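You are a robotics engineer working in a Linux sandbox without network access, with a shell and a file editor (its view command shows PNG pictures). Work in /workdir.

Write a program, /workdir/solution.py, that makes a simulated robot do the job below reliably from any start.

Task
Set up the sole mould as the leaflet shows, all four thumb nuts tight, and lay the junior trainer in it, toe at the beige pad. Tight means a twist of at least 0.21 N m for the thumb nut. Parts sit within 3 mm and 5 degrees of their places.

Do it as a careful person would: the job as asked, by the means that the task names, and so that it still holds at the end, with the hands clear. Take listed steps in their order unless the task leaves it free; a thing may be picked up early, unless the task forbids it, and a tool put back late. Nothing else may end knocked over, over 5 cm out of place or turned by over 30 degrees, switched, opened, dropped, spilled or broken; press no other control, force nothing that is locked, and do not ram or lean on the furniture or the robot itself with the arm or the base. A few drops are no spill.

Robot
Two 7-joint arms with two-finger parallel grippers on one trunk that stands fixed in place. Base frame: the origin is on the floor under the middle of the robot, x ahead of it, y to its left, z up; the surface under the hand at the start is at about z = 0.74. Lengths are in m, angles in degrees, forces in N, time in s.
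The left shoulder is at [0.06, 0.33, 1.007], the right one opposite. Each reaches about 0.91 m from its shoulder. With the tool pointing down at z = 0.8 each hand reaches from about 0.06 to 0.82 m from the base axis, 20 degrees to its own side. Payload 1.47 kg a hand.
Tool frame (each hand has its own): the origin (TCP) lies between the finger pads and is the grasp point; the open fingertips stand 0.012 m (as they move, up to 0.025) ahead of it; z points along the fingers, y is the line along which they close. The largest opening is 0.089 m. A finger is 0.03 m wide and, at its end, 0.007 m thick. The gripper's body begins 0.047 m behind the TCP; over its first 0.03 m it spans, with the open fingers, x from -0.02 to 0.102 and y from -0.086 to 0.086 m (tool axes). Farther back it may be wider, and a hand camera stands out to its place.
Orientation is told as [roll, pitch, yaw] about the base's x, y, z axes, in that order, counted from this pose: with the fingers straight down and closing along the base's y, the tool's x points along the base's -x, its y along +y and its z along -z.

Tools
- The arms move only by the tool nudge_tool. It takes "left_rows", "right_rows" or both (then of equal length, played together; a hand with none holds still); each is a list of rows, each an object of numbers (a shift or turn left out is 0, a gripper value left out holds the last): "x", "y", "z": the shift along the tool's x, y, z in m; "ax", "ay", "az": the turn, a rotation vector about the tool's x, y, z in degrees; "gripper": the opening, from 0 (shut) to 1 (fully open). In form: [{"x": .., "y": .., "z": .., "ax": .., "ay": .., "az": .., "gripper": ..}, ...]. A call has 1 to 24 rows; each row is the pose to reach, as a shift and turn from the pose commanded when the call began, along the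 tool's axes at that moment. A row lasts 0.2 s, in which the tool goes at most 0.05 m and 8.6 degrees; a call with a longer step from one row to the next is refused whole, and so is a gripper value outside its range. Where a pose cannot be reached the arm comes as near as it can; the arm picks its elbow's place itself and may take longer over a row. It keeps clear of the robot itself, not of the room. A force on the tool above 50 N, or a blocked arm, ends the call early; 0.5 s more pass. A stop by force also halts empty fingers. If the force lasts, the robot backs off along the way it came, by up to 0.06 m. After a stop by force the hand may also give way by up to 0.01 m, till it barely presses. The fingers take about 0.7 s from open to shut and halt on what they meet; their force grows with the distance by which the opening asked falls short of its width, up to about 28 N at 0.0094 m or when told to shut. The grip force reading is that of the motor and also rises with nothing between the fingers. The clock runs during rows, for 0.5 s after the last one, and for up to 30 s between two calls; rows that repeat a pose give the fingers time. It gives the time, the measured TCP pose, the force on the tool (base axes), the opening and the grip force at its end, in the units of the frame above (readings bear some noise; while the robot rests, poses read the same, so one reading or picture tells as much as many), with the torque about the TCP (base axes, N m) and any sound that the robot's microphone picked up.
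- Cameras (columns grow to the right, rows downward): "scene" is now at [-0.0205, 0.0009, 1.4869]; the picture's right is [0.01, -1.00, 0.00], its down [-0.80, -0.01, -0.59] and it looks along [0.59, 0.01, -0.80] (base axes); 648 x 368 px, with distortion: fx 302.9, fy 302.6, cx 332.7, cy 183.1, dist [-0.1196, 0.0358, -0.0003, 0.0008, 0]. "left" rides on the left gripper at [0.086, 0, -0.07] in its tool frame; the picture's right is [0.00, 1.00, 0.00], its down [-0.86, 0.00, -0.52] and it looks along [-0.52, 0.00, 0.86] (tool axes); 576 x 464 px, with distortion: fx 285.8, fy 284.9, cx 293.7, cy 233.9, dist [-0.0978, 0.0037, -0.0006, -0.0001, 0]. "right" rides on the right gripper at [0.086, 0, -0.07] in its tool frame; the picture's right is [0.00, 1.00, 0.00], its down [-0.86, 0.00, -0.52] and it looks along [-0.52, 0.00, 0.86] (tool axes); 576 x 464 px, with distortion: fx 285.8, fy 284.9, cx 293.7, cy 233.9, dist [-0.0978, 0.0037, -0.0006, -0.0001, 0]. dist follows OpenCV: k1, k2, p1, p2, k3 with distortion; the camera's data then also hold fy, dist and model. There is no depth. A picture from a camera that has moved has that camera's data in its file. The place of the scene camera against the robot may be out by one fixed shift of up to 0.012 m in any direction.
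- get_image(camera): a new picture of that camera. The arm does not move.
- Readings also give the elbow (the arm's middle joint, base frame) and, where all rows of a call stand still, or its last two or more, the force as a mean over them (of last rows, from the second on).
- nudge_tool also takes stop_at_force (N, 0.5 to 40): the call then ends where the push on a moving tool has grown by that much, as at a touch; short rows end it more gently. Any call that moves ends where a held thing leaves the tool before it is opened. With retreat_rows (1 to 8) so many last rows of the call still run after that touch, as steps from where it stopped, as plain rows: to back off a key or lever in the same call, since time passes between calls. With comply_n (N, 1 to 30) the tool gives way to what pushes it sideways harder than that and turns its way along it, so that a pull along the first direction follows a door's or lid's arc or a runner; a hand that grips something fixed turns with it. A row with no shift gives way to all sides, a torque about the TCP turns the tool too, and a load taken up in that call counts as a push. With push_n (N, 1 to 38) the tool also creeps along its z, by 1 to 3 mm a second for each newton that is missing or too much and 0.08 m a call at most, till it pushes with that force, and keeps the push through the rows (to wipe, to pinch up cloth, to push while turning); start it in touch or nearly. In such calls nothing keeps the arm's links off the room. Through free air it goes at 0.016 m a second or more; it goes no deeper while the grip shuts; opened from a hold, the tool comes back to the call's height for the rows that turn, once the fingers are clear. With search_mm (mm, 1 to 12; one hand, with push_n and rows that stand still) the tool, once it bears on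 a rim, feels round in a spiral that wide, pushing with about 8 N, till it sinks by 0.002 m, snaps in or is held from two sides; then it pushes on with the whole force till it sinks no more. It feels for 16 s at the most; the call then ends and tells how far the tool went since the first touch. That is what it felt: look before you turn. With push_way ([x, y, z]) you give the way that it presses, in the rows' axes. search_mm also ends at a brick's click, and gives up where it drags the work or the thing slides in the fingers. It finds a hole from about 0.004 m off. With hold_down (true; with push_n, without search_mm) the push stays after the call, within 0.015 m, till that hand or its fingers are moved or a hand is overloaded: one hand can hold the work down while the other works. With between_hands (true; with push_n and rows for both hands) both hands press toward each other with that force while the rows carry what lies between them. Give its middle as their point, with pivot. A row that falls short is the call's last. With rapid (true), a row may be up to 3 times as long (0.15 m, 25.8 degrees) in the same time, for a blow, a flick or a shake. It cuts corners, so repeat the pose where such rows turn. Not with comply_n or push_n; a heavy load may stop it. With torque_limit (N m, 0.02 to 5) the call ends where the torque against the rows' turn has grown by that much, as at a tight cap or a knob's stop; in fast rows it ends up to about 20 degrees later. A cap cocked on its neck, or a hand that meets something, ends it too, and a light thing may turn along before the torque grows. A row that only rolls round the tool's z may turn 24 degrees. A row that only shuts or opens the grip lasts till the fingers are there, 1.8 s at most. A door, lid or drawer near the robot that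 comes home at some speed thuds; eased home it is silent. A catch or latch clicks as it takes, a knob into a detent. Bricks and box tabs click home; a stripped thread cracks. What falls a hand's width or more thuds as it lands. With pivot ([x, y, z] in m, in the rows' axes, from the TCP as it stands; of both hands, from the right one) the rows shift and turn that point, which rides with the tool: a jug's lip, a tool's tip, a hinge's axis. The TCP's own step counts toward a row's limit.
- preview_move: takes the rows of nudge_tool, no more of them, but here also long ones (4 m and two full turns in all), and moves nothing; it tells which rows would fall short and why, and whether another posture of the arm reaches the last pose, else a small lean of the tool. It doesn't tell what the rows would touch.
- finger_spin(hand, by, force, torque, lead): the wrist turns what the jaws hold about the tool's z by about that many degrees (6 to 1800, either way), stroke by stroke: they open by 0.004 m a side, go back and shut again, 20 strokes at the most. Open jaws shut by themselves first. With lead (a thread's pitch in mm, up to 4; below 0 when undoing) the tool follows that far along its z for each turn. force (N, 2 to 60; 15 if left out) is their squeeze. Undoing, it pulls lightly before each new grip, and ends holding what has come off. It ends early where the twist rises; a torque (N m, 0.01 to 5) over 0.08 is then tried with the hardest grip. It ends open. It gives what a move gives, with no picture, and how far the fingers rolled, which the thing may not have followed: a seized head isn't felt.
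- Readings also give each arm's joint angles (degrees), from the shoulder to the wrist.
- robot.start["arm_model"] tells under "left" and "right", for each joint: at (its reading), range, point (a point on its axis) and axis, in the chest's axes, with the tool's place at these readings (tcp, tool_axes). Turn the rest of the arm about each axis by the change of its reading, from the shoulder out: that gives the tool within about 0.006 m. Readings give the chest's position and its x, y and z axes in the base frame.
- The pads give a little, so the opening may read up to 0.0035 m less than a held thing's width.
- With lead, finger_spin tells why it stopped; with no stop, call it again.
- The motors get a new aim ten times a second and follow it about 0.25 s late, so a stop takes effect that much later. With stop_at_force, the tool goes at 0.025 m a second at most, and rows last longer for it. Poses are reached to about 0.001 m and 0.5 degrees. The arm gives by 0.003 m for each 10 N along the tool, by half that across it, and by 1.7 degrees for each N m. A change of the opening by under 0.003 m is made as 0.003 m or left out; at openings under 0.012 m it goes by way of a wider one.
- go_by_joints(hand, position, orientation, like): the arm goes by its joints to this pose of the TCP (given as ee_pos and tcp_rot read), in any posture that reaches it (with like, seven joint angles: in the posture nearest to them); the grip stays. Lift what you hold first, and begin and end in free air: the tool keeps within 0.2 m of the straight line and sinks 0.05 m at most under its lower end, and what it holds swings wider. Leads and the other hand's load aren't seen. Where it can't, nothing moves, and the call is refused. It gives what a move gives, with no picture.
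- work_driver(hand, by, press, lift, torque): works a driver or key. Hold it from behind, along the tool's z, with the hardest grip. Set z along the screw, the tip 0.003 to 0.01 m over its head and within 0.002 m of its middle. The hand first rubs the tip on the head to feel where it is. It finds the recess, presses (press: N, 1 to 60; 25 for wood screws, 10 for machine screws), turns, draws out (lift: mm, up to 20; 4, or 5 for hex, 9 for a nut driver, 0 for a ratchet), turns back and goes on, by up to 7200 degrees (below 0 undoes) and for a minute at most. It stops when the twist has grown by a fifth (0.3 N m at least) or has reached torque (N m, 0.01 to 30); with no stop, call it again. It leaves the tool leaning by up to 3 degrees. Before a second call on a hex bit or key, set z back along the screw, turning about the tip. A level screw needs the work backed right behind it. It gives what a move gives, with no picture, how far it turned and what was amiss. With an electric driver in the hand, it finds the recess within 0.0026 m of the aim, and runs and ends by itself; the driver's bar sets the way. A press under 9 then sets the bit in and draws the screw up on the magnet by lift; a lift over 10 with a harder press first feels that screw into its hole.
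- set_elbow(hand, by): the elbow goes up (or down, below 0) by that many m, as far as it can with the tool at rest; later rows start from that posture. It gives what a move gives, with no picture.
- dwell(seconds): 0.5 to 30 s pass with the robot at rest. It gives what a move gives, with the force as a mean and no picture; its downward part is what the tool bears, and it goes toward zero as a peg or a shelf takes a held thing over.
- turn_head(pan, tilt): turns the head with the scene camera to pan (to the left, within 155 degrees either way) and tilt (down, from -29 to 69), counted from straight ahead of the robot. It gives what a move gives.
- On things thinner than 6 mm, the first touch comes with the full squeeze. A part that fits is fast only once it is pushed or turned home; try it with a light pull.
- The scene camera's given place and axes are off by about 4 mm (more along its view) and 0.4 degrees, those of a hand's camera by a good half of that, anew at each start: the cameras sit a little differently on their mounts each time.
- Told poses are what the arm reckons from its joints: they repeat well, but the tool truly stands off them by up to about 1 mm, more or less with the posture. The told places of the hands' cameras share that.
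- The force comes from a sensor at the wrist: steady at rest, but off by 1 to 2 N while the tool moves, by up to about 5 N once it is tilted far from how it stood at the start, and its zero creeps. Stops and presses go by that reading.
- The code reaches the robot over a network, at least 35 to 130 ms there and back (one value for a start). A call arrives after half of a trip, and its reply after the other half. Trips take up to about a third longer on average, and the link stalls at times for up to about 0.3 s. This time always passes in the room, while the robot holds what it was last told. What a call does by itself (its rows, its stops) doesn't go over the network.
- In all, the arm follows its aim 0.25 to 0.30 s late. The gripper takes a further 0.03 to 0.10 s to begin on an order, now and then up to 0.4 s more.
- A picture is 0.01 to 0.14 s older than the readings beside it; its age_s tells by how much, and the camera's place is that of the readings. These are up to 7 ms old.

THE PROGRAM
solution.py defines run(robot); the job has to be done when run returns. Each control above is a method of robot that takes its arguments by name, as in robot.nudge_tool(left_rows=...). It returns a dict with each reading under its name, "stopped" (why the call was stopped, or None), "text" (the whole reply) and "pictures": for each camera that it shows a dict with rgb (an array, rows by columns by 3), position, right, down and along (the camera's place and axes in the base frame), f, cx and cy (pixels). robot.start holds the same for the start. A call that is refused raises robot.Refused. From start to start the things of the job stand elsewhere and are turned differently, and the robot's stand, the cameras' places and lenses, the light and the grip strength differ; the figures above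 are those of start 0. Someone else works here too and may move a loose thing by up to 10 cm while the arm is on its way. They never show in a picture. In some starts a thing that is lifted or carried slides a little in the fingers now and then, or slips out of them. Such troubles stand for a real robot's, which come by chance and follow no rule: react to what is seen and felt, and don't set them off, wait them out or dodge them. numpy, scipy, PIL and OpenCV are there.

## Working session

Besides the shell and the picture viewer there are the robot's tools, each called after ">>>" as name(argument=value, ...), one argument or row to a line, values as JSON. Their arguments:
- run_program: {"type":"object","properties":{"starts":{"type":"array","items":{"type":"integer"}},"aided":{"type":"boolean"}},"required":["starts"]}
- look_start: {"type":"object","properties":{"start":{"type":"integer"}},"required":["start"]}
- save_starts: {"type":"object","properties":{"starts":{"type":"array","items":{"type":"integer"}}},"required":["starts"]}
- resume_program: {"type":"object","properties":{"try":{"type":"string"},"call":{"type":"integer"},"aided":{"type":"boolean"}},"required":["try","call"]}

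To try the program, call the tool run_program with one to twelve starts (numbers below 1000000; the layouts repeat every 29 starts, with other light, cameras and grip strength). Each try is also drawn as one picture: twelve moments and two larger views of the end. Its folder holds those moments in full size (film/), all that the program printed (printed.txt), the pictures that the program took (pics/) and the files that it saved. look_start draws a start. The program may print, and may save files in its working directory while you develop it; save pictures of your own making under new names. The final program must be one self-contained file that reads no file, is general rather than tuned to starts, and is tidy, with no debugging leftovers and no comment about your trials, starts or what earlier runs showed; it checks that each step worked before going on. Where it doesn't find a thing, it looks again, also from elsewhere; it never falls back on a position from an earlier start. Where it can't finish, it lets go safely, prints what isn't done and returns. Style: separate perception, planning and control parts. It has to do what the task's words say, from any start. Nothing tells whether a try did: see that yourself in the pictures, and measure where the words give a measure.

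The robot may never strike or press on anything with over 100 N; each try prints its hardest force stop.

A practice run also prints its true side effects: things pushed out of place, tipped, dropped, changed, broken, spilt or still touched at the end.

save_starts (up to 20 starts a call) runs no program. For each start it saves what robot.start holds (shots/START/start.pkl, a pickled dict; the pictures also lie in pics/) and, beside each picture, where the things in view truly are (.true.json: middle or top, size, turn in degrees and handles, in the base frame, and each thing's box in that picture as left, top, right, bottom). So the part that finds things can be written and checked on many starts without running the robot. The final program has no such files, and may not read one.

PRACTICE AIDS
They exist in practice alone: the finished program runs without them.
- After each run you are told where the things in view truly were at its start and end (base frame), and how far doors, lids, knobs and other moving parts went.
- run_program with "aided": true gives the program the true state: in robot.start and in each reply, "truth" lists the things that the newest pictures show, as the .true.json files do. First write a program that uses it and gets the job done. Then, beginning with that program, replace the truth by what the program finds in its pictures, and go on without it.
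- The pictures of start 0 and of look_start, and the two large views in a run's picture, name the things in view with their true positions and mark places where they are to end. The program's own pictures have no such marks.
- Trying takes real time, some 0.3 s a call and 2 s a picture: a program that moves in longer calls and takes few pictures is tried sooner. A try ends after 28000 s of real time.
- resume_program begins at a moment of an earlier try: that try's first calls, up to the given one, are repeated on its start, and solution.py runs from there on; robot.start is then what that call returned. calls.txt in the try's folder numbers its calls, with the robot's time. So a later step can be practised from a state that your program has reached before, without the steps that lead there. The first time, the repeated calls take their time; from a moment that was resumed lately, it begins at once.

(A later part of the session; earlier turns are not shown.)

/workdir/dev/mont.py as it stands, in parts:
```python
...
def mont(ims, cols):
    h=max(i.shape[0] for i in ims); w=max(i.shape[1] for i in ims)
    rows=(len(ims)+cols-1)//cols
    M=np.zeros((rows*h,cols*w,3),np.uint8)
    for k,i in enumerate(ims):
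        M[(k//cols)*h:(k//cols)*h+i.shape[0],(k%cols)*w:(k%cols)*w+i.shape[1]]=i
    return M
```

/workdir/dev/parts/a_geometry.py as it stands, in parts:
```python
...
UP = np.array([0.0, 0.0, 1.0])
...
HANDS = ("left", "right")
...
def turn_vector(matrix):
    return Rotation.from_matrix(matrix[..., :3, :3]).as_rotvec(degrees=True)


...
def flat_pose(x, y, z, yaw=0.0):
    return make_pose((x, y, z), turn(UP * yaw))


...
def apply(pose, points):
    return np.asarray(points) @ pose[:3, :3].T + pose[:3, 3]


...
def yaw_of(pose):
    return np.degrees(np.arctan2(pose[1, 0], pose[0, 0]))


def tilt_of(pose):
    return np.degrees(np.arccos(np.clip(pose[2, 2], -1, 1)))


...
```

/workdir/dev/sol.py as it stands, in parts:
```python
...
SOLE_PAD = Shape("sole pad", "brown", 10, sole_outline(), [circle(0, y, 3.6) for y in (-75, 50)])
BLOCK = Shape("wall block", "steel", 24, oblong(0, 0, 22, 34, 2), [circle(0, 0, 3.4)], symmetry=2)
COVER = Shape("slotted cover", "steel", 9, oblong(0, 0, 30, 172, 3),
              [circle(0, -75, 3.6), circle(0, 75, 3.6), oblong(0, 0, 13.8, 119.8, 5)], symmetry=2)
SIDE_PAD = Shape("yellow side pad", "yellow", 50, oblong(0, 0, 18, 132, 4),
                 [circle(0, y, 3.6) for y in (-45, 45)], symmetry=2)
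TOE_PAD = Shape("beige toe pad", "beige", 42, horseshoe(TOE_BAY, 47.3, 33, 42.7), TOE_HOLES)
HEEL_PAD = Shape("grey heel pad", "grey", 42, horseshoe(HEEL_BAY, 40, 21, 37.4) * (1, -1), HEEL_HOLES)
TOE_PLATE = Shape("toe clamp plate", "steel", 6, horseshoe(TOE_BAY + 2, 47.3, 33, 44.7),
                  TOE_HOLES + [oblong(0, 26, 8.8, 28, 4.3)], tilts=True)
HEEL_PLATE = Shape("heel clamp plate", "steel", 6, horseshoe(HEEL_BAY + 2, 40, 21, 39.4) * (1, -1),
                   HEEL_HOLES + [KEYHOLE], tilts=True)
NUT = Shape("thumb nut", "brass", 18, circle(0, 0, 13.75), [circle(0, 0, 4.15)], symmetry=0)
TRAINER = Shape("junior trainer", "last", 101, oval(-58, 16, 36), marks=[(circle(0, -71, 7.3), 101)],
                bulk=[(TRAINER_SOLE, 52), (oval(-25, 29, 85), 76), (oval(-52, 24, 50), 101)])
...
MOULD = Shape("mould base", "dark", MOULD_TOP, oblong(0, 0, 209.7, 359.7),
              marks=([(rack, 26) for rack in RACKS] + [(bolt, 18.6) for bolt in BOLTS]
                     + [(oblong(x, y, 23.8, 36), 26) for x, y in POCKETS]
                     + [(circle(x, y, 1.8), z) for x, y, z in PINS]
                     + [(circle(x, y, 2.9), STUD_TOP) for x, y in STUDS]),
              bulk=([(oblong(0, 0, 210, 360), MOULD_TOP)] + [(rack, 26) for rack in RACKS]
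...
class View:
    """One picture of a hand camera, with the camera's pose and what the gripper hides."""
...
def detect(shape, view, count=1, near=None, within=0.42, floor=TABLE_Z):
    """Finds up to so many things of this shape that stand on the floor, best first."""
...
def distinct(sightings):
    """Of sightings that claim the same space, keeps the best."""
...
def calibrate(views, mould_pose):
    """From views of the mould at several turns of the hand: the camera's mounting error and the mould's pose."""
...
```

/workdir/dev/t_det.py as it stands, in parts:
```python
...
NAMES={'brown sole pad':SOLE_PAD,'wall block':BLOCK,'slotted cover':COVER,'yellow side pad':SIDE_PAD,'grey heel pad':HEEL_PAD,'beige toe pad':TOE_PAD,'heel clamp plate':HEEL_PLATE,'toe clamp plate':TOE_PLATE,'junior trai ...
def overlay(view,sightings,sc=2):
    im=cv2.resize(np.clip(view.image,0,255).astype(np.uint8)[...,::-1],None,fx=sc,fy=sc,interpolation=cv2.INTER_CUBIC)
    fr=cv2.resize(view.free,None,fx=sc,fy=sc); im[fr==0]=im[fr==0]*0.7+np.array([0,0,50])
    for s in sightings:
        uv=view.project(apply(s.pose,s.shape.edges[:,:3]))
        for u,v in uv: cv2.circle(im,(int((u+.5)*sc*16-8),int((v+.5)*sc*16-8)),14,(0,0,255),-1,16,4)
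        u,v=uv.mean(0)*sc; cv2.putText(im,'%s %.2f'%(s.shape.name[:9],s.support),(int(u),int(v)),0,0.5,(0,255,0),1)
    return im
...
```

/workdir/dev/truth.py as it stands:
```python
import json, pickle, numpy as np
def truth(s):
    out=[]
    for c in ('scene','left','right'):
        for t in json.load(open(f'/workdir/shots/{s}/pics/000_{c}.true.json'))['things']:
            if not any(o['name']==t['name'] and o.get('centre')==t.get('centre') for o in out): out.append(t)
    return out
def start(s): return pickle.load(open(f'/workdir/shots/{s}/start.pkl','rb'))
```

>>> run_program(
  starts=[1,9,13,20],
  aided=true,
)

```text
start 1: the program ran to its end; ended at 75 s after 39 calls; force stops 0; side effects: none; picture: runs/007_start1/film.png
truly, at the start (base frame, m): brown sole pad middle [0.483, -0.291, 0.745], turned -93.0 degrees; wall block middle [0.692, 0.318, 0.752], turned 67.0 degrees; wall block middle [0.756, -0.091, 0.752], turned -32.0 degrees; wall block middle [0.743, 0.188, 0.752], turned 126.0 degrees; wall block middle [0.661, 0.481, 0.752], turned 2.0 degrees; wall block middle [0.794, 0.362, 0.752], turned 157.0 degrees; wall block middle [0.674, 0.403, 0.752], turned 47.0 degrees; slotted cover middle [0.631, -0.137, 0.744], turned -91.0 degrees; slotted cover middle [0.655, -0.198, 0.744], turned 89.0 degrees; yellow side pad middle [0.419, -0.143, 0.765], turned -79.0 degrees; yellow side pad middle [0.467, -0.21, 0.765], turned -91.0 degrees; grey heel pad middle [0.443, 0.217, 0.761], turned 93.0 degrees; beige toe pad middle [0.589, 0.211, 0.761], turned -107.0 degrees; heel clamp plate middle [0.395, 0.423, 0.754], turned 83.0 degrees; toe clamp plate middle [0.56, 0.43, 0.753], turned -17.0 degrees; junior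 trainer middle [0.471, -0.427, 0.791], turned -77.0 degrees
truly, at the end (base frame, m): brown sole pad middle [0.483, -0.291, 0.745], turned -93.0 degrees; wall block middle [0.692, 0.318, 0.752], turned 67.0 degrees; wall block middle [0.756, -0.091, 0.752], turned -32.0 degrees; wall block middle [0.743, 0.188, 0.752], turned 126.0 degrees; wall block middle [0.661, 0.481, 0.752], turned 2.0 degrees; wall block middle [0.794, 0.362, 0.752], turned 157.0 degrees; wall block middle [0.674, 0.403, 0.752], turned 47.0 degrees; slotted cover middle [0.631, -0.137, 0.744], turned -91.0 degrees; slotted cover middle [0.655, -0.198, 0.744], turned 89.0 degrees; yellow side pad middle [0.419, -0.143, 0.765], turned -79.0 degrees; yellow side pad middle [0.467, -0.21, 0.765], turned -91.0 degrees; grey heel pad middle [0.443, 0.217, 0.761], turned 93.0 degrees; beige toe pad middle [0.589, 0.211, 0.761], turned -107.0 degrees; heel clamp plate middle [0.395, 0.423, 0.754], turned 83.0 degrees; toe clamp plate middle [0.56, 0.43, 0.753], turned -17.0 degrees; junior trainer middle [0.471, -0.427, 0.791], turned -77.0 degrees
  0.61   91.99 -113.08] [ 34.2  31.8  -6.8  63.1  -9.7  92.4 118.2] [0.23 0.22 1.23]
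True
cal left 32.2 [-0.18 -0.16 -0.01] [  0.52  60.87 140.  ] [   5.3   26.6   34.4   96.1  -16.5   62.6 -129.3] [0.23 0.28 1.25]
True
cal left 35.5 [-0.13  0.39 -0.26] [ 0.52 60.81 44.95] [ 17.5  23.8  19.3  96.5  -8.7  61.3 -39.2] [0.21 0.26 1.25]
True
cal left 38.5 [-0.38 -0.26  0.14] [  0.52  60.71 -45.15] [28.6 22.7  6.1 96.7 -2.5 60.7 46.9] [0.2  0.25 1.26]
True
cal left 41.8 [ 0.37 -0.06 -0.06] [   0.52   60.92 -140.08] [ 40.4  23.1  -7.6  96.2   3.1  61.1 138.1] [0.19 0.23 1.26]
True
park left 46.2 [ 0.45 -0.1  -0.65] [ 0.34 76.09 -0.11] [ 16.2 -48.7 -36.6 139.  -26.9  84.   28.5] [-0.12  0.41  1.23]
.01]
right_gripper_width: 0.0888
right_finger_force: 0.0
right_joint angles: [20.3, 13.9, -29.0, 92.8, -8.6, 73.1, 84.4]
right_elbow: [0.1771, -0.3138, 1.2801]
chest position: [0.0001, -0.0001, 1.007]
chest axes: [[1.0, 0.0, 0.0], [0.0, 1.0, 0.0001], [0.0, -0.0001, 1.0]]
head pan, tilt: [-5.3, 54.7] [-14.3 -38.3 -15.9 140.4 -10.1  77.   10.8] [-0.08  0.31  1.27] 47.6
True
survey right 48.4 [-0.2  -0.03  0.04] [ 0.53 72.92 79.68] [ 21.1  13.7 -28.6  93.   -8.9  73.3  85.7] [ 0.18 -0.31  1.28]
True
survey right 50.0 [ 0.   -0.03  0.19] [  0.56  81.34 100.01] [ 33.5  18.5 -20.1  84.5  -8.5  81.8 105.6] [ 0.19 -0.27  1.27]
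True
survey right 51.7 [0.25 0.22 0.44] [  0.64 101.35 118.21] [ 40.6  44.7 -14.1  42.3  -3.2 101.3 119.6] [ 0.25 -0.18  1.18]
True
cal right 60.1 [-0.08  0.14  0.09] [   0.53   61.74 -140.08] [   8.6   28.5   33.1   93.1  -16.9   63.2 -129.5] [ 0.23 -0.28  1.24]
True
cal right 63.4 [ 0.12 -0.01  0.09] [  0.53  61.91 -44.91] [ 20.9  26.   17.7  93.   -8.5  62.4 -39.4] [ 0.22 -0.25  1.25]
True
cal right 66.4 [-0.03  0.19  0.09] [ 0.53 62.02 45.07] [32.2 25.2  4.  92.9 -1.8 62.1 46.2] [ 0.2  -0.23  1.25]
True
cal right 69.7 [ 0.12 -0.06  0.14] [  0.53  61.91 139.9 ] [ 43.9  25.3 -10.2  93.1   5.   62.  136.6] [ 0.19 -0.22  1.25]
True
park right 73.5 [-0.05  0.    0.4 ] [ 0.34 76.34  0.04] [ 20.6 -51.3 -39.  138.4 -29.3  86.3  31.2] [-0.12 -0.43  1.22]
t angles: [-12.5, -38.7, -17.4, 140.0, -11.1, 77.6, 11.7]
right_elbow: [-0.084, -0.314, 1.2671]
right hand out of reach, approached as far as the arm can: row 1
chest position: [0.0001, 0.0001, 1.007]
chest axes: [[1.0, 0.0, 0.0], [0.0, 1.0, -0.0001], [0.0, 0.0001, 1.0]]
head pan, tilt: [-5.3, 54.7] [-12.5 -38.7 -17.4 140.  -11.1  77.6  11.7] [-0.08 -0.31  1.27] 75.0
real 104.1482801437378 1798149318.9843812

start 9: the program ran to its end; ended at 78 s after 39 calls; force stops 0; side effects: none; picture: runs/007_start9/film.png
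truly, at the start (base frame, m): brown sole pad middle [0.529, -0.241, 0.745], turned -90.0 degrees; wall block middle [0.845, 0.367, 0.752], turned -175.0 degrees; wall block middle [0.746, 0.257, 0.752], turned 57.0 degrees; wall block middle [0.785, 0.2, 0.752], turned -110.0 degrees; wall block middle [0.751, 0.444, 0.752], turned 64.0 degrees; wall block middle [0.725, 0.582, 0.752], turned 161.0 degrees; wall block middle [0.601, 0.525, 0.752], turned -105.0 degrees; slotted cover middle [0.647, -0.086, 0.744], turned -91.0 degrees; slotted cover middle [0.723, -0.165, 0.744], turned -91.0 degrees; yellow side pad middle [0.466, -0.06, 0.765], turned 94.0 degrees; yellow side pad middle [0.471, -0.137, 0.765], turned -94.0 degrees; grey heel pad middle [0.442, 0.278, 0.761], turned -96.0 degrees; beige toe pad middle [0.602, 0.263, 0.761], turned -122.0 degrees; heel clamp plate middle [0.464, 0.439, 0.755], turned -93.0 degrees; toe clamp plate middle [0.604, 0.433, 0.755], turned -93.0 degrees; junior trainer middle [0.578, -0.41, 0.791], turned 178.0 degrees
truly, at the end (base frame, m): brown sole pad middle [0.529, -0.241, 0.745], turned -90.0 degrees; wall block middle [0.845, 0.367, 0.752], turned -175.0 degrees; wall block middle [0.746, 0.257, 0.752], turned 57.0 degrees; wall block middle [0.785, 0.2, 0.752], turned -110.0 degrees; wall block middle [0.751, 0.444, 0.752], turned 64.0 degrees; wall block middle [0.725, 0.582, 0.752], turned 161.0 degrees; wall block middle [0.601, 0.525, 0.752], turned -105.0 degrees; slotted cover middle [0.647, -0.086, 0.744], turned -91.0 degrees; slotted cover middle [0.723, -0.165, 0.744], turned -91.0 degrees; yellow side pad middle [0.466, -0.06, 0.765], turned 94.0 degrees; yellow side pad middle [0.471, -0.137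, 0.765], turned -94.0 degrees; grey heel pad middle [0.442, 0.278, 0.761], turned -96.0 degrees; beige toe pad middle [0.602, 0.263, 0.761], turned -122.0 degrees; heel clamp plate middle [0.464, 0.439, 0.755], turned -93.0 degrees; toe clamp plate middle [0.604, 0.433, 0.755], turned -93.0 degrees; junior trainer middle [0.578, -0.41, 0.791], turned 178.0 degrees
9] [   0.61   91.93 -113.02] [ 36.2  31.8 -10.2  63.3  -7.8  92.2 117.1] [0.22 0.22 1.23]
True
cal left 33.6 [-0.3   0.12  0.08] [  0.54  62.4  139.99] [   1.4   30.2   32.5   90.7  -17.5   63.9 -129.2] [0.24 0.3  1.24]
True
cal left 36.8 [ 0.   -0.63  0.03] [ 0.54 62.74 44.95] [ 13.9  27.9  16.7  90.2  -8.5  63.2 -39.7] [0.23 0.27 1.24]
True
cal left 39.8 [ 0.    0.07 -0.17] [  0.54  62.68 -45.05] [25.3 26.9  2.3 90.5 -1.2 62.7 45.8] [0.22 0.25 1.25]
True
cal left 43.0 [-0.1  -0.13  0.08] [   0.54   62.71 -139.97] [ 37.3  27.4 -12.5  90.4   6.5  63.  135.9] [0.21 0.23 1.24]
True
park left 47.4 [ 0.2 -0.5  0.3] [ 0.34 76.33 -0.09] [ 15.1 -48.  -35.7 138.9 -26.   84.   27.7] [-0.12  0.41  1.24]
0.02]
right_gripper_width: 0.0888
right_finger_force: 0.0
right_joint angles: [22.5, 14.2, -31.5, 92.8, -7.9, 72.9, 84.0]
right_elbow: [0.1769, -0.3111, 1.2802]
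chest position: [0.0001, 0.0001, 1.0071]
chest axes: [[1.0, 0.0, 0.0], [0.0, 1.0, 0.0001], [0.0, -0.0001, 1.0]]
head pan, tilt: [0.1, 52.3] [-18.3 -37.8 -12.9 140.3  -8.2  76.9   8.7] [-0.08  0.3   1.27] 48.8
True
survey right 49.6 [-0.2   0.17 -0.06] [ 0.53 72.91 79.7 ] [ 23.3  14.  -31.1  93.   -8.1  73.2  85.2] [ 0.18 -0.31  1.28]
True
survey right 52.0 [-0.1  -0.63  0.59] [ 0.56 81.41 99.89] [ 35.3  18.6 -22.6  84.6  -7.7  81.8 104.9] [ 0.18 -0.27  1.27]
True
survey right 53.7 [0.15 0.12 0.44] [  0.64 101.16 118.2 ] [ 41.5  44.5 -16.2  42.9  -1.9 100.9 119. ] [ 0.25 -0.18  1.18]
True
cal right 63.1 [-0.05  0.12 -0.07] [   0.6    70.69 -140.13] [  16.5   44.4   32.    68.3  -22.5   73.  -129.1] [ 0.28 -0.24  1.18]
True
cal right 66.5 [ 0.1   0.22 -0.02] [  0.6   71.12 -44.92] [ 26.5  41.8  15.5  67.9 -10.6  71.8 -39.5] [ 0.26 -0.21  1.19]
True
cal right 69.6 [-0.25  0.07  0.38] [ 0.6  70.9  45.01] [36.3 40.5  0.  68.6 -0.1 70.9 45.1] [ 0.25 -0.19  1.2 ]
True
cal right 72.8 [-0.15  0.02 -0.07] [  0.6   70.76 140.03] [ 46.4  41.5 -16.1  68.6  11.3  71.3 134.4] [ 0.23 -0.17  1.19]
True
park right 76.8 [-0.4   0.1   0.35] [ 0.34 76.31  0.01] [ 22.2 -52.4 -39.4 138.4 -30.5  87.2  32.6] [-0.12 -0.44  1.22]
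_joint angles: [-7.2, -40.1, -21.0, 140.0, -13.8, 78.5, 14.6]
right_elbow: [-0.092, -0.33, 1.263]
right hand out of reach, approached as far as the arm can: row 1
chest position: [-0.0, 0.0003, 1.0071]
chest axes: [[1.0, 0.0, 0.0], [0.0, 1.0, -0.0001], [0.0, 0.0001, 1.0]]
head pan, tilt: [0.1, 52.3] [ -7.2 -40.1 -21.  140.  -13.8  78.5  14.6] [-0.09 -0.33  1.26] 78.1
real 104.07974767684937 1798149325.0523999

start 13: the program ran to its end; ended at 78 s after 39 calls; force stops 0; side effects: none; picture: runs/007_start13/film.png
truly, at the start (base frame, m): brown sole pad middle [0.527, -0.249, 0.745], turned -90.0 degrees; wall block middle [0.78, 0.284, 0.752], turned 81.0 degrees; wall block middle [0.726, 0.305, 0.752], turned 84.0 degrees; wall block middle [0.518, 0.543, 0.752], turned -145.0 degrees; wall block middle [0.744, 0.212, 0.752], turned 123.0 degrees; wall block middle [0.767, 0.443, 0.752], turned -78.0 degrees; wall block middle [0.731, 0.502, 0.752], turned -76.0 degrees; slotted cover middle [0.671, -0.094, 0.744], turned -89.0 degrees; slotted cover middle [0.675, -0.159, 0.744], turned -88.0 degrees; yellow side pad middle [0.47, -0.083, 0.765], turned -100.0 degrees; yellow side pad middle [0.48, -0.149, 0.765], turned -85.0 degrees; grey heel pad middle [0.483, 0.246, 0.761], turned -89.0 degrees; beige toe pad middle [0.614, 0.267, 0.761], turned -89.0 degrees; heel clamp plate middle [0.467, 0.427, 0.755], turned -91.0 degrees; toe clamp plate middle [0.856, 0.54, 0.743], turned -170.0 degrees; junior trainer middle [0.577, -0.422, 0.791], turned 27.0 degrees
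truly, at the end (base frame, m): brown sole pad middle [0.527, -0.249, 0.745], turned -90.0 degrees; wall block middle [0.78, 0.284, 0.752], turned 81.0 degrees; wall block middle [0.726, 0.305, 0.752], turned 84.0 degrees; wall block middle [0.518, 0.543, 0.752], turned -145.0 degrees; wall block middle [0.744, 0.212, 0.752], turned 123.0 degrees; wall block middle [0.767, 0.443, 0.752], turned -78.0 degrees; wall block middle [0.731, 0.502, 0.752], turned -76.0 degrees; slotted cover middle [0.671, -0.094, 0.744], turned -89.0 degrees; slotted cover middle [0.675, -0.159, 0.744], turned -88.0 degrees; yellow side pad middle [0.47, -0.083, 0.765], turned -100.0 degrees; yellow side pad middle [0.48, -0.149, 0.765], turned -85.0 degrees; grey heel pad middle [0.483, 0.246, 0.761], turned -89.0 degrees; beige toe pad middle [0.614, 0.267, 0.761], turned -89.0 degrees; heel clamp plate middle [0.467, 0.427, 0.755], turned -91.0 degrees; toe clamp plate middle [0.856, 0.54, 0.743], turned -170.0 degrees; junior trainer middle [0.577, -0.422, 0.791], turned 27.0 degrees
-113.17] [ 38.   32.3 -12.8  62.9  -6.9  92.3 116.9] [0.22 0.22 1.23]
True
cal left 32.0 [-0.21 -0.27 -0.1 ] [  0.54  62.38 140.09] [   2.9   29.6   30.2   91.   -16.1   63.9 -130.1] [0.24 0.29 1.24]
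True
cal left 35.4 [-0.01  0.18 -0.2 ] [ 0.54 62.31 44.97] [ 14.9  27.1  14.7  91.3  -7.2  62.6 -40.4] [0.23 0.27 1.24]
True
cal left 38.7 [-0.06  0.33 -0.15] [  0.54  62.25 -44.93] [26.2 26.3  0.8 91.5 -0.1 62.2 45. ] [0.22 0.25 1.25]
True
cal left 42.1 [ 0.09 -0.02  0.05] [   0.54   62.37 -139.92] [ 38.2  27.1 -14.   91.1   7.1  62.7 135.4] [0.21 0.23 1.24]
True
park left 46.6 [-0.05 -0.4   0.35] [ 0.34 76.26 -0.05] [ 17.5 -49.7 -37.  138.9 -27.7  84.9  29.5] [-0.12  0.42  1.23]
: [-0.04, 0.0, 0.02]
right_gripper_width: 0.089
right_finger_force: 0.2
right_joint angles: [54.4, 32.4, -77.3, 92.5, 18.0, 74.6, 66.8]
right_elbow: [0.199, -0.224, 1.248]
chest position: [-0.0, -0.0, 1.007]
chest axes: [[1.0, 0.0, 0.0], [0.0, 1.0, 0.0], [0.0, 0.0, 1.0]]
head pan, tilt: [-3.0, 50.6] [ -9.3 -39.7 -19.5 140.3 -12.8  77.9  13.5] [-0.09  0.32  1.26] 48.1
True
survey right 49.1 [-0.15 -0.08  0.09] [ 0.53 73.14 79.63] [ 55.1  32.6 -77.1  92.1  17.8  75.5  67.6] [ 0.2  -0.22  1.25]
True
survey right 50.9 [-0.05 -0.03  0.04] [ 0.56 81.54 99.96] [ 68.8  37.8 -74.6  83.6  21.1  84.7  86.2] [ 0.18 -0.17  1.23]
True
survey right 52.7 [-0.2   0.17  0.24] [  0.64 101.14 118.23] [ 55.7  53.3 -59.1  41.5  29.7 104.8 107.5] [ 0.24 -0.15  1.16]
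True
cal right 61.5 [0.09 0.08 0.05] [   0.6    71.13 -140.06] [  44.9   41.8  -13.3   67.6    9.3   71.5 -144.8] [ 0.23 -0.17  1.19]
True
cal right 64.9 [-0.41  0.23 -0.15] [  0.6   71.05 -44.94] [ 53.9  44.1 -28.2  67.5  20.2  73.  -54.9] [ 0.22 -0.15  1.19]
True
cal right 68.1 [ 0.09 -0.07  0.15] [ 0.6  71.13 44.95] [ 61.8  48.7 -43.8  66.4  32.6  76.6  29.5] [ 0.21 -0.13  1.17]
True
cal right 71.5 [0.09 0.13 0.15] [  0.6   71.08 139.99] [ 67.8  54.7 -58.   65.5  44.5  81.  119.9] [ 0.2  -0.11  1.15]
True
park right 76.3 [-0.2   0.3   0.85] [ 0.34 76.35  0.16] [ 114.9   40.8 -157.4  140.    14.6   78.6  -14.9] [ 0.01 -0.18  1.26]
right_joint angles: [121.8, 39.2, -162.3, 140.1, 11.1, 77.7, -11.1]
right_elbow: [-0.003, -0.1971, 1.2659]
right hand out of reach, approached as far as the arm can: row 1
chest position: [-0.0, -0.0, 1.007]
chest axes: [[1.0, 0.0, 0.0], [0.0, 1.0, 0.0], [0.0, 0.0, 1.0]]
head pan, tilt: [-3.0, 50.6] [ 121.8   39.2 -162.3  140.1   11.1   77.7  -11.1] [-0.   -0.2   1.27] 77.5
real 106.89073419570923 1798149321.725261

start 20: the program ran to its end; ended at 75 s after 39 calls; force stops 0; side effects: none; picture: runs/007_start20/film.png
truly, at the start (base frame, m): brown sole pad middle [0.529, -0.289, 0.745], turned -90.0 degrees; wall block middle [0.744, 0.32, 0.752], turned -135.0 degrees; wall block middle [0.765, 0.207, 0.752], turned -138.0 degrees; wall block middle [0.856, 0.384, 0.752], turned 103.0 degrees; wall block middle [0.85, 0.292, 0.752], turned 115.0 degrees; wall block middle [0.504, 0.517, 0.752], turned 142.0 degrees; wall block middle [0.742, 0.531, 0.752], turned 121.0 degrees; slotted cover middle [0.723, -0.14, 0.744], turned 93.0 degrees; slotted cover middle [0.71, -0.216, 0.744], turned -93.0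 degrees; yellow side pad middle [0.471, -0.122, 0.765], turned 70.0 degrees; yellow side pad middle [0.53, -0.196, 0.765], turned -75.0 degrees; grey heel pad middle [0.469, 0.205, 0.761], turned 154.0 degrees; beige toe pad middle [0.671, 0.21, 0.761], turned 92.0 degrees; heel clamp plate middle [0.491, 0.367, 0.755], turned -74.0 degrees; toe clamp plate middle [0.611, 0.413, 0.755], turned -76.0 degrees; junior trainer middle [0.598, -0.47, 0.791], turned 162.0 degrees
truly, at the end (base frame, m): brown sole pad middle [0.529, -0.289, 0.745], turned -90.0 degrees; wall block middle [0.744, 0.32, 0.752], turned -135.0 degrees; wall block middle [0.765, 0.207, 0.752], turned -138.0 degrees; wall block middle [0.856, 0.384, 0.752], turned 103.0 degrees; wall block middle [0.85, 0.292, 0.752], turned 115.0 degrees; wall block middle [0.504, 0.517, 0.752], turned 142.0 degrees; wall block middle [0.742, 0.531, 0.752], turned 121.0 degrees; slotted cover middle [0.723, -0.14, 0.744], turned 93.0 degrees; slotted cover middle [0.71, -0.216, 0.744], turned -93.0 degrees; yellow side pad middle [0.471, -0.122, 0.765], turned 70.0 degrees; yellow side pad middle [0.53, -0.196, 0.765], turned -75.0 degrees; grey heel pad middle [0.469, 0.205, 0.761], turned 154.0 degrees; beige toe pad middle [0.671, 0.21, 0.761], turned 92.0 degrees; heel clamp plate middle [0.491, 0.367, 0.755], turned -74.0 degrees; toe clamp plate middle [0.611, 0.413, 0.755], turned -76.0 degrees; junior trainer middle [0.598, -0.47, 0.791], turned 162.0 degrees
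61   92.1  -113.  ] [ 37.5  32.2 -12.3  62.8  -6.9  92.4 116.6] [0.23 0.22 1.23]
True
cal left 32.0 [ 0.   -0.5  -0.12] [  0.56  65.14 139.82] [   7.2   35.5   33.2   83.   -20.4   67.5 -127.9] [0.26 0.28 1.22]
True
cal left 35.4 [-0.25 -0.3  -0.02] [ 0.56 65.14 44.9 ] [ 18.7  32.2  17.   83.6  -9.8  65.6 -39.1] [0.24 0.25 1.23]
True
cal left 38.5 [-0.2  -0.05 -0.22] [  0.56  64.98 -45.06] [29.8 31.1  2.  84.  -0.9 64.8 45.6] [0.23 0.23 1.23]
True
cal left 41.7 [0.05 0.1  0.03] [   0.56   65.15 -139.86] [ 41.8  31.9 -13.8  83.6   7.9  65.4 135.1] [0.22 0.21 1.23]
True
park left 45.7 [-0.3  -0.05  0.5 ] [ 0.34 76.37  0.03] [ 18.3 -50.  -37.6 138.6 -28.   85.4  29.7] [-0.12  0.42  1.23]

right_gripper_width: 0.0888
right_finger_force: 0.1
right_joint angles: [46.4, 22.5, -62.4, 92.8, 5.6, 72.8, 75.0]
right_elbow: [0.1859, -0.2649, 1.2681]
chest position: [0.0001, -0.0, 1.0068]
chest axes: [[1.0, -0.0001, 0.0], [0.0001, 1.0, 0.0001], [0.0, -0.0001, 1.0]]
head pan, tilt: [-4.5, 51.5] [-25.9 -37.   -7.1 140.4  -4.5  76.6   4.7] [-0.06  0.28  1.27] 47.3
True
survey right 48.1 [-0.25  0.17 -0.11] [ 0.53 72.97 79.8 ] [ 47.6  22.2 -62.4  93.    5.2  73.1  76.3] [ 0.18 -0.26  1.27]
True
survey right 49.8 [-0.5   0.12 -0.16] [  0.56  81.35 100.09] [ 61.   27.1 -57.6  84.8   7.7  81.7  95. ] [ 0.18 -0.21  1.25]
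True
survey right 51.4 [-0.7  -0.13 -0.21] [  0.64 100.89 117.87] [ 52.8  48.8 -45.   43.6  18.  101.9 110.6] [ 0.24 -0.16  1.17]
True
cal right 60.0 [-0.2  -0.05  0.03] [   0.57   66.31 -139.94] [  32.6   33.1    0.3   80.7   -0.2   66.2 -139.8] [ 0.23 -0.22  1.22]
True
cal right 63.4 [0.05 0.05 0.03] [  0.57  66.41 -44.83] [ 44.4  34.3 -15.8  80.2   9.3  66.9 -50. ] [ 0.22 -0.2   1.22]
True
cal right 66.5 [-0.05 -0.   -0.27] [ 0.57 66.35 45.09] [ 54.7  37.  -30.8  79.9  19.6  68.5  34.2] [ 0.2  -0.17  1.21]
True
cal right 69.7 [-0.05  0.3   0.33] [  0.57  66.4  139.92] [ 64.6  42.1 -46.7  79.   31.   71.9 122.9] [ 0.19 -0.14  1.2 ]
True
park right 73.6 [ 0.4  -0.55 -0.45] [ 0.34 76.14 -0.14] [ 42.3 -68.1 -46.3 136.1 -42.8  99.9  46.8] [-0.1  -0.53  1.15]
[-11.3, -38.7, -18.5, 140.1, -11.5, 77.4, 11.8]
right_elbow: [-0.0849, -0.3181, 1.2671]
right hand out of reach, approached as far as the arm can: row 1
chest position: [0.0001, 0.0002, 1.0068]
chest axes: [[1.0, 0.0001, 0.0], [-0.0001, 1.0, -0.0001], [0.0, 0.0001, 1.0]]
head pan, tilt: [-4.5, 51.5] [-11.3 -38.7 -18.5 140.1 -11.5  77.4  11.8] [-0.08 -0.32  1.27] 75.3
real 103.99185228347778 1798149324.873067
```

```bash
cd /workdir; ls runs; for d in $(ls -d runs/* | tail -4); do tail -1 $d/printed.txt; done; cat $(ls -d runs/* | tail -3 | head -1)/printed.txt | cut -c1-220
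```

```text
002_start1
004_start0
005_start0
006_start0
007_start1
007_start13
007_start20
007_start9
real 104.1482801437378 1798149318.9843812
real 106.89073419570923 1798149321.725261
real 103.99185228347778 1798149324.873067
real 104.07974767684937 1798149325.0523999
True
survey left 20.0 [-0.1   0.28  0.34] [  0.54  71.67 -73.87] [ 10.6  15.  -24.3  91.   -8.9  72.3  79.7] [0.18 0.33 1.28]
True
survey left 21.8 [-0.15  0.03 -0.31] [  0.54  78.25 -94.02] [ 24.6  14.8 -15.9  89.4 -11.1  79.  101.6] [0.18 0.29 1.28]
True
survey left 23.6 [-0.25 -0.22  0.14] [   0.61   92.03 -113.17] [ 38.   32.3 -12.8  62.9  -6.9  92.3 116.9] [0.22 0.22 1.23]
True
cal left 32.0 [-0.21 -0.27 -0.1 ] [  0.54  62.38 140.09] [   2.9   29.6   30.2   91.   -16.1   63.9 -130.1] [0.24 0.29 1.24]
True
cal left 35.4 [-0.01  0.18 -0.2 ] [ 0.54 62.31 44.97] [ 14.9  27.1  14.7  91.3  -7.2  62.6 -40.4] [0.23 0.27 1.24]
True
cal left 38.7 [-0.06  0.33 -0.15] [  0.54  62.25 -44.93] [26.2 26.3  0.8 91.5 -0.1 62.2 45. ] [0.22 0.25 1.25]
True
cal left 42.1 [ 0.09 -0.02  0.05] [   0.54   62.37 -139.92] [ 38.2  27.1 -14.   91.1   7.1  62.7 135.4] [0.21 0.23 1.24]
True
park left 46.6 [-0.05 -0.4   0.35] [ 0.34 76.26 -0.05] [ 17.5 -49.7 -37.  138.9 -27.7  84.9  29.5] [-0.12  0.42  1.23]
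: [-0.04, 0.0, 0.02]
right_gripper_width: 0.089
right_finger_force: 0.2
right_joint angles: [54.4, 32.4, -77.3, 92.5, 18.0, 74.6, 66.8]
right_elbow: [0.199, -0.224, 1.248]
chest position: [-0.0, -0.0, 1.007]
chest axes: [[1.0, 0.0, 0.0], [0.0, 1.0, 0.0], [0.0, 0.0, 1.0]]
head pan, tilt: [-3.0, 50.6] [ -9.3 -39.7 -19.5 140.3 -12.8  77.9  13.5] [-0.09  0.32  1.26] 48.1
True
survey right 49.1 [-0.15 -0.08  0.09] [ 0.53 73.14 79.63] [ 55.1  32.6 -77.1  92.1  17.8  75.5  67.6] [ 0.2  -0.22  1.25]
True
survey right 50.9 [-0.05 -0.03  0.04] [ 0.56 81.54 99.96] [ 68.8  37.8 -74.6  83.6  21.1  84.7  86.2] [ 0.18 -0.17  1.23]
True
survey right 52.7 [-0.2   0.17  0.24] [  0.64 101.14 118.23] [ 55.7  53.3 -59.1  41.5  29.7 104.8 107.5] [ 0.24 -0.15  1.16]
True
cal right 61.5 [0.09 0.08 0.05] [   0.6    71.13 -140.06] [  44.9   41.8  -13.3   67.6    9.3   71.5 -144.8] [ 0.23 -0.17  1.19]
True
cal right 64.9 [-0.41  0.23 -0.15] [  0.6   71.05 -44.94] [ 53.9  44.1 -28.2  67.5  20.2  73.  -54.9] [ 0.22 -0.15  1.19]
True
cal right 68.1 [ 0.09 -0.07  0.15] [ 0.6  71.13 44.95] [ 61.8  48.7 -43.8  66.4  32.6  76.6  29.5] [ 0.21 -0.13  1.17]
True
cal right 71.5 [0.09 0.13 0.15] [  0.6   71.08 139.99] [ 67.8  54.7 -58.   65.5  44.5  81.  119.9] [ 0.2  -0.11  1.15]
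True
park right 76.3 [-0.2   0.3   0.85] [ 0.34 76.35  0.16] [ 114.9   40.8 -157.4  140.    14.6   78.6  -14.9] [ 0.01 -0.18  1.26]
right_joint angles: [121.8, 39.2, -162.3, 140.1, 11.1, 77.7, -11.1]
right_elbow: [-0.003, -0.1971, 1.2659]
right hand out of reach, approached as far as the arm can: row 1
chest position: [-0.0, -0.0, 1.007]
chest axes: [[1.0, 0.0, 0.0], [0.0, 1.0, 0.0], [0.0, 0.0, 1.0]]
head pan, tilt: [-3.0, 50.6] [ 121.8   39.2 -162.3  140.1   11.1   77.7  -11.1] [-0.   -0.2   1.27] 77.5
real 106.89073419570923 1798149321.725261
```

```bash
cd /workdir/dev
cat > t2.py <<'E'
from t_det import *; from mont import mont
np.set_printoptions(precision=2,suppress=True,linewidth=160)
def load(run):
    L=pickle.load(open(f'/workdir/runs/{run}/views.pkl','rb'))
    V=[(n,h,View(p,r[h+'_gripper_width'])) for n,h,p,r,t in L]
    m=max((x for n,h,v in V if n=='survey' for x in detect(MOULD,v)),key=lambda s:s.support*s.shown).pose
    for hand in HANDS:
        res=[calibrate([v for n,h,v in V if h==hand and n=='cal'],p) for p in (m,m@flat_pose(0,0,0,180))]
        mount,M=max(res,key=lambda r:r[1].support)
        print(hand,mount[:3,3]*1000,turn_vector(mount),M.place*1000,round(yaw_of(M.pose),2),[round(r[1].support,3) for r in res])
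        for n,h,v in V:
            if h==hand: v.pose=v.told@mount
    return V,M
def tr(S,s):
    T=[t for t in truth(s) if NAMES.get(t['name']) is S.shape]
    if not T: return ''
    c=apply(S.pose,UP*S.shape.top/2); t=min(T,key=lambda t:np.linalg.norm(c-t['centre']))
    p=360/max(1,S.shape.symmetry)
    return '%s %.1f tilt %.1f/%s'%((c-t['centre'])*1000,(yaw_of(S.pose)-t['yaw']+p/2)%p-p/2,tilt_of(S.pose),t['tilt'])
if __name__=='__main__':
  for run in sys.argv[1:]:
    s=int(run.split('start')[1]); V,M=load(run); ims=[]
    for n,h,v in V:
        if n!='survey': continue
        t=time.time(); S=[]
        for sh,c in ((SOLE_PAD,1),(BLOCK,6),(COVER,2),(SIDE_PAD,2),(TOE_PAD,1),(HEEL_PAD,1),(TOE_PLATE,1),(HEEL_PLATE,1),(NUT,4),(TRAINER,1)): S+=detect(sh,v,c)
        S=distinct(S); print('view',h,'%.1f'%(time.time()-t))
        for x in S: print('   ',x.shape.name,'%.2f %.2f'%(x.support,x.shown),tr(x,s))
        ims.append(overlay(v,S,1.1))
    cv2.imwrite('/workdir/tmp/a.png',mont(ims,3))
E
python3 t2.py 007_start1; python3 -c "
from truth import *
print({h:[(j['range']) for j in start(0)['arm_model'][h]['joints']] for h in ('left',)})" 2>&1 | tail -1
```

```text
left [-1.43 -0.86  1.08] [-0.09  0.08  0.09] [555.08  10.11 740.08] -89.77 [np.float64(0.778), np.float64(0.745)]
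right [-1.85  0.59 -2.76] [-0.11 -0.2  -0.  ] [555.18   9.63 739.97] -89.96 [np.float64(0.856), np.float64(0.831)]
view left 8.4
    wall block 1.00 1.00 [0.87 0.24 0.03] -0.2 tilt 0.0/0
    wall block 1.00 1.00 [ 2.11 -1.17  0.02] 1.1 tilt 0.1/0
    beige toe pad 1.00 1.00 [ 1.45 -0.68  0.22] -0.2 tilt 0.4/0
    toe clamp plate 0.97 1.00 [ 0.53 -0.56  0.39] 0.6 tilt 10.1/10
    wall block 0.95 1.00 [-0.13  0.04  0.01] 0.2 tilt 0.0/0
    heel clamp plate 0.94 0.91 [ 1.01 -1.01 -0.61] 0.3 tilt 10.6/10
    wall block 0.90 1.00 [0.91 0.01 0.04] -0.1 tilt 0.0/0
    grey heel pad 0.96 0.67 [ 1.34 -1.33  0.09] 0.2 tilt 0.2/0
view left 10.5
    beige toe pad 0.97 1.00 [ 0.1  -0.5   0.21] -0.3 tilt 0.2/0
    wall block 0.95 1.00 [-1.33  0.07  0.03] 0.2 tilt 0.0/0
    toe clamp plate 0.92 1.00 [-0.95 -2.01 -0.09] 0.5 tilt 8.7/10
    wall block 0.90 1.00 [-1.67 -1.35 -0.01] 0.3 tilt 0.0/0
    grey heel pad 0.97 0.80 [ 0.36 -1.17  0.  ] 0.5 tilt 0.0/0
    heel clamp plate 0.89 1.00 [ 0.61 -1.72  0.18] 0.8 tilt 10.9/10
    wall block 0.90 0.96 [ 0.25 -0.33  0.03] 1.8 tilt 0.0/0
    wall block 0.88 1.00 [-0.66 -0.16  0.03] 0.9 tilt 0.0/0
    wall block 0.86 1.00 [-0.84 -0.76  0.04] 0.3 tilt 0.0/0
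    wall block 0.71 1.00 [-228.62  -94.44    0.01] -35.9 tilt 0.1/0
view left 12.3
    thumb nut 1.00 1.00 
    slotted cover 1.00 1.00 [0.44 0.48 0.49] -0.0 tilt 0.0/0
    slotted cover 0.99 1.00 [-0.59 -0.21  0.53] 0.2 tilt 0.1/0
    wall block 0.97 1.00 [-1.46 -0.77  0.03] 0.3 tilt 0.0/0
    beige toe pad 0.96 1.00 [-1.03 -0.94 -0.16] -0.2 tilt 0.1/0
    grey heel pad 0.93 1.00 [-0.29 -1.91 -0.29] 0.7 tilt 0.2/0
    yellow side pad 0.98 0.87 [ 0.93 -0.65  0.02] 0.6 tilt 0.1/0
view right 10.3
    slotted cover 1.00 1.00 [ 0.81 -0.95  0.41] -0.0 tilt 0.1/0
    thumb nut 1.00 1.00 
    thumb nut 1.00 1.00 
    slotted cover 0.99 1.00 [ 0.25 -1.73  0.49] -0.1 tilt 0.1/0
    junior trainer 0.91 1.00 [ 1.06 -0.78 -0.41] 0.1 tilt 0.1/0
    thumb nut 0.97 0.84 
    sole pad 0.84 0.78 [ 1.68 -2.87 -0.01] 1.6 tilt 0.1/0
    yellow side pad 0.66 0.69 [25.38 -1.82 -0.  ] 0.4 tilt 0.0/0
view right 10.5
    sole pad 1.00 1.00 [ 1.62  0.45 -0.17] -0.0 tilt 0.1/0
    slotted cover 1.00 1.00 [0.48 0.78 0.4 ] 0.0 tilt 0.0/0
    yellow side pad 1.00 1.00 [ 1.04 -0.17 -0.06] 0.4 tilt 0.1/0
    thumb nut 1.00 1.00 
    thumb nut 1.00 1.00 
    thumb nut 1.00 1.00 
    slotted cover 0.99 1.00 [-0.08 -0.19  0.41] -0.0 tilt 0.0/0
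    yellow side pad 1.00 0.87 [ 1.02 -0.72 -0.01] -0.0 tilt 0.0/0
view right 13.9
    wall block 1.00 1.00 [-0.9  -0.04 -0.03] 0.4 tilt 0.0/0
    yellow side pad 1.00 1.00 [ 1.43 -0.27 -0.06] -0.2 tilt 0.2/0
    yellow side pad 1.00 1.00 [ 1.21  0.37 -0.12] 0.6 tilt 0.1/0
    thumb nut 1.00 1.00 
    beige toe pad 1.00 1.00 [ 0.23 -2.61 -0.17] -0.4 tilt 0.3/0
    wall block 0.99 1.00 [-0.96 -4.01 -0.01] 0.5 tilt 0.0/0
    slotted cover 0.98 1.00 [-0.1   0.7   0.27] -0.1 tilt 0.1/0
    slotted cover 0.98 1.00 [-0.58 -0.35  0.3 ] -0.1 tilt 0.1/0
    wall block 1.00 0.81 [-0.75 -3.43 -0.01] 0.2 tilt 0.0/0
KeyError: 'joints'
```

View /workdir/tmp/a.png

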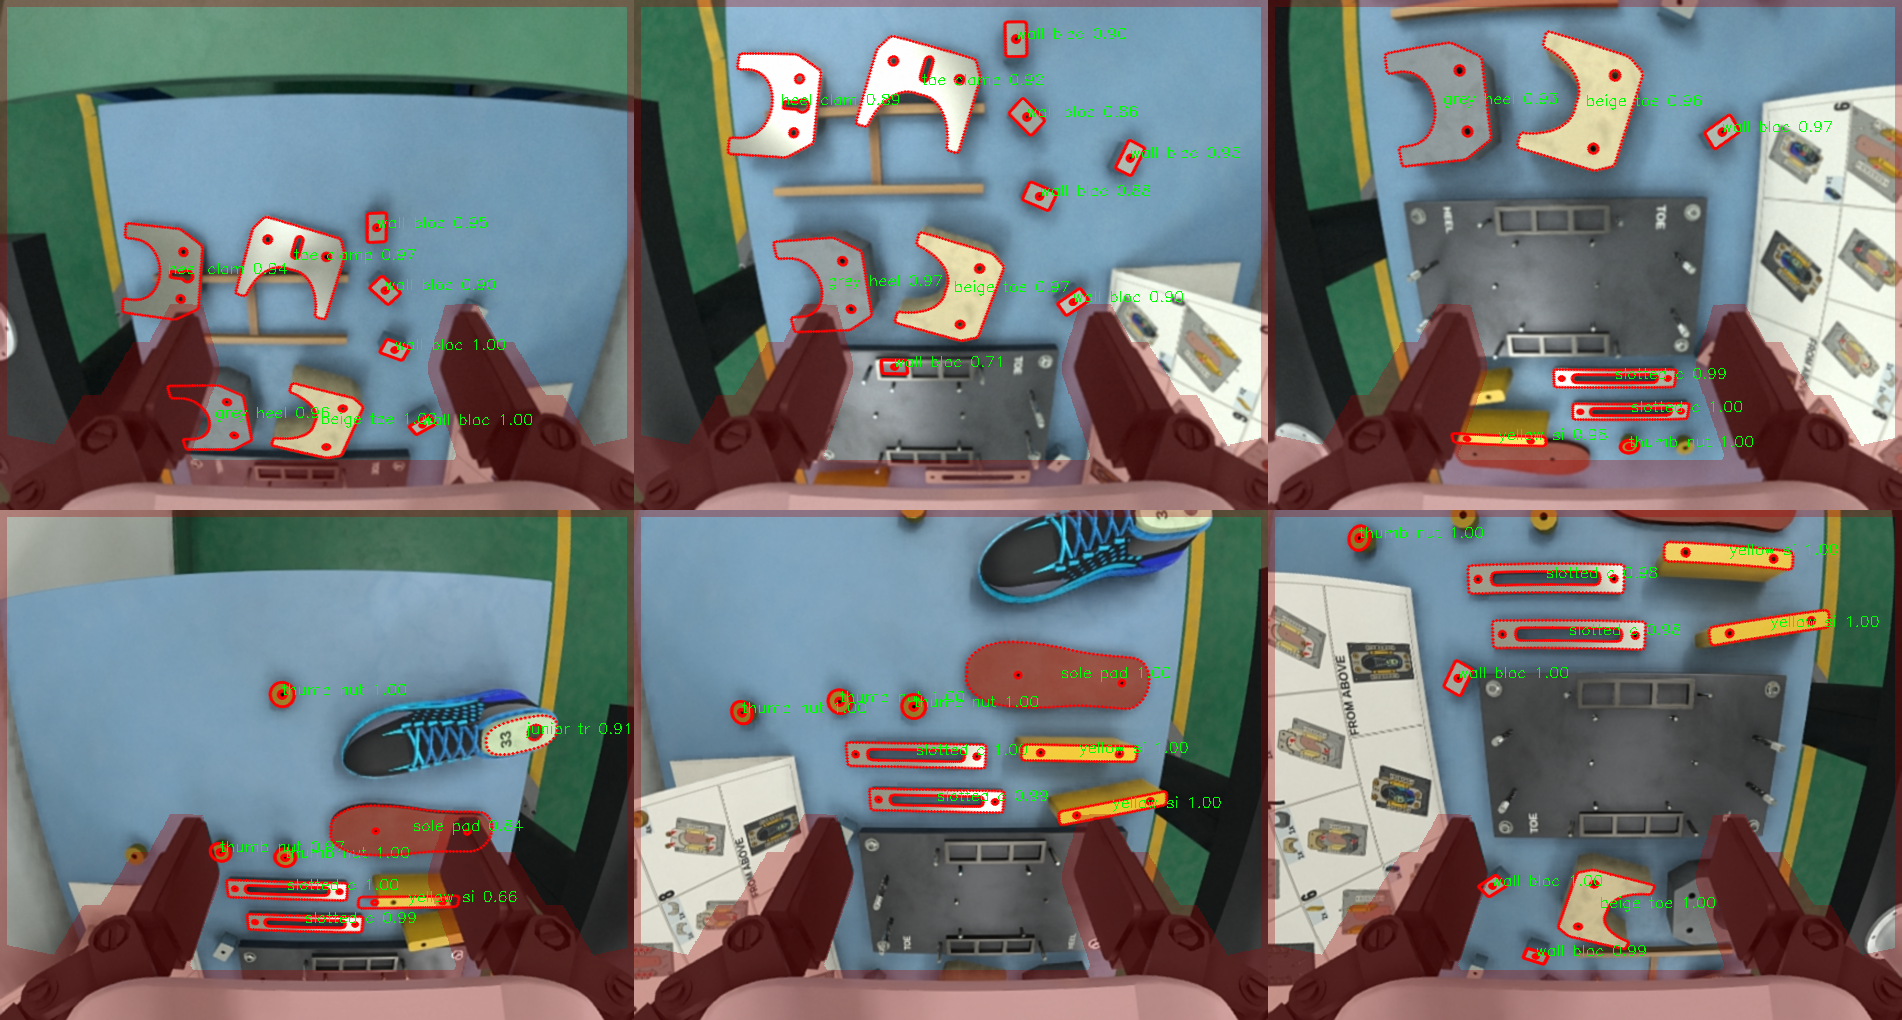

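```bash
cd /workdir/dev && cat > t3.py <<'E'
from t2 import *
import cProfile,pstats
V,M=load('007_start9')
v=[v for n,h,v in V][1]
def f():
    for sh,c in ((SOLE_PAD,1),(BLOCK,6),(COVER,2),(SIDE_PAD,2),(TOE_PAD,1),(HEEL_PAD,1),(TOE_PLATE,1),(HEEL_PLATE,1),(NUT,4),(TRAINER,1)):
        t=time.time(); S=detect(sh,v,c); print(sh.name,len(S),round(time.time()-t,2))
cProfile.run('f()','/tmp/p'); pstats.Stats('/tmp/p').sort_stats('cumtime').print_stats(16)
print(start(0)['arm_model']['left'])
E
python3 t3.py 2>&1 | cut -c1-900 | grep -v '^$'
```

```text
left [-0.66 -0.28 -2.2 ] [ 0.25  0.1  -0.02] [604.9   57.25 739.96] -89.93 [np.float64(0.493), np.float64(0.505)]
right [ 1.06  0.3  -2.35] [-0.02 -0.2  -0.12] [603.05  57.81 739.98] -90.27 [np.float64(0.493), np.float64(0.497)]
sole pad 0 0.05
wall block 4 2.12
slotted cover 0 0.72
yellow side pad 0 0.13
beige toe pad 1 1.12
grey heel pad 1 1.85
toe clamp plate 1 2.48
heel clamp plate 1 2.51
thumb nut 0 0.49
junior trainer 0 0.36
Thu Dec 24 21:58:05 2026    /tmp/p
         240776 function calls in 11.821 seconds
   Ordered by: cumulative time
   List reduced from 183 to 16 due to restriction <16>
   ncalls  tottime  percall  cumtime  percall filename:lineno(function)
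        1    0.000    0.000   11.821   11.821 {built-in method builtins.exec}
        1    0.000    0.000   11.821   11.821 <string>:1(<module>)
        1    0.006    0.006   11.821   11.821 /workdir/dev/t3.py:5(f)
       10    0.003    0.000   11.814    1.181 /workdir/dev/sol.py:524(detect)
        9    0.103    0.011    8.739    0.971 /workdir/dev/sol.py:485(best_places)
      648    8.384    0.013    8.384    0.013 {matchTemplate}
       26    0.001    0.000    1.543    0.059 /workdir/dev/sol.py:509(settle)
       56    0.009    0.000    1.541    0.028 /workdir/dev/sol.py:411(fit_pose)
       19    0.056    0.003    1.522    0.080 /workdir/dev/sol.py:454(__init__)
     4565    1.302    0.000    1.302    0.000 {method 'reduce' of 'numpy.ufunc' objects}
       75    0.176    0.002    1.088    0.015 /workdir/dev/sol.py:353(mask)
       56    0.003    0.000    0.913    0.016 /workdir/dev/sol.py:430(judge)
     3267    0.138    0.000    0.683    0.000 /workdir/dev/sol.py:347(project)
       76    0.000    0.000    0.660    0.009 {method 'min' of 'numpy.ndarray' objects}
     3267    0.508    0.000    0.545    0.000 /workdir/dev/sol.py:337(_pixels)
{'at': [38.12, -19.35, -14.75, 118.48, -4.97, 80.44, -155.01], 'range': [[-175.0, 175.0], [-116.0, 118.0], [-175.0, 175.0], [-3.0, 181.0], [-175.0, 175.0], [-95.0, 178.0], [-175.0, 175.0]], 'point': [[0.06, 0.33, 0.0], [0.06, 0.33, 0.0], [-0.0164, 0.3899, 0.2764], [0.0295, 0.3709, 0.2933], [0.3501, 0.2288, 0.3118], [0.3501, 0.2288, 0.3118], [0.4189, 0.1968, 0.2146]], 'axis': [[0.0, 0.0, -1.0], [0.6173, 0.7868, 0.0], [0.2607, -0.2045, -0.9435], [0.4079, 0.9091, -0.0844], [-0.8935, 0.4165, 0.1682], [0.4227, 0.9063, 0.001], [0.0015, -0.0018, 1.0]], 'slides': [False, False, False, False, False, False, False], 'tcp': [0.4186, 0.1971,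 0.0648], 'tool_axes': [[-1.0, 0.0003, 0.0015], [0.0003, 1.0, 0.0018], [-0.0015, 0.0018, -1.0]]}
```

```bash
cd /workdir/dev && cat > t3.py <<'E'
from t2 import *
V,M=load('007_start9')
cv2.imwrite('/workdir/tmp/a.png',mont([overlay(v,[M],1.1) for n,h,v in V if n=='cal' and h=='right']+[overlay(v,[M],1.1) for n,h,v in V if n=='survey'][2::3],3))
E
python3 t3.py
```

```text
left [-0.66 -0.28 -2.2 ] [ 0.25  0.1  -0.02] [604.9   57.25 739.96] -89.93 [np.float64(0.493), np.float64(0.505)]
right [ 1.06  0.3  -2.35] [-0.02 -0.2  -0.12] [603.05  57.81 739.98] -90.27 [np.float64(0.493), np.float64(0.497)]
```

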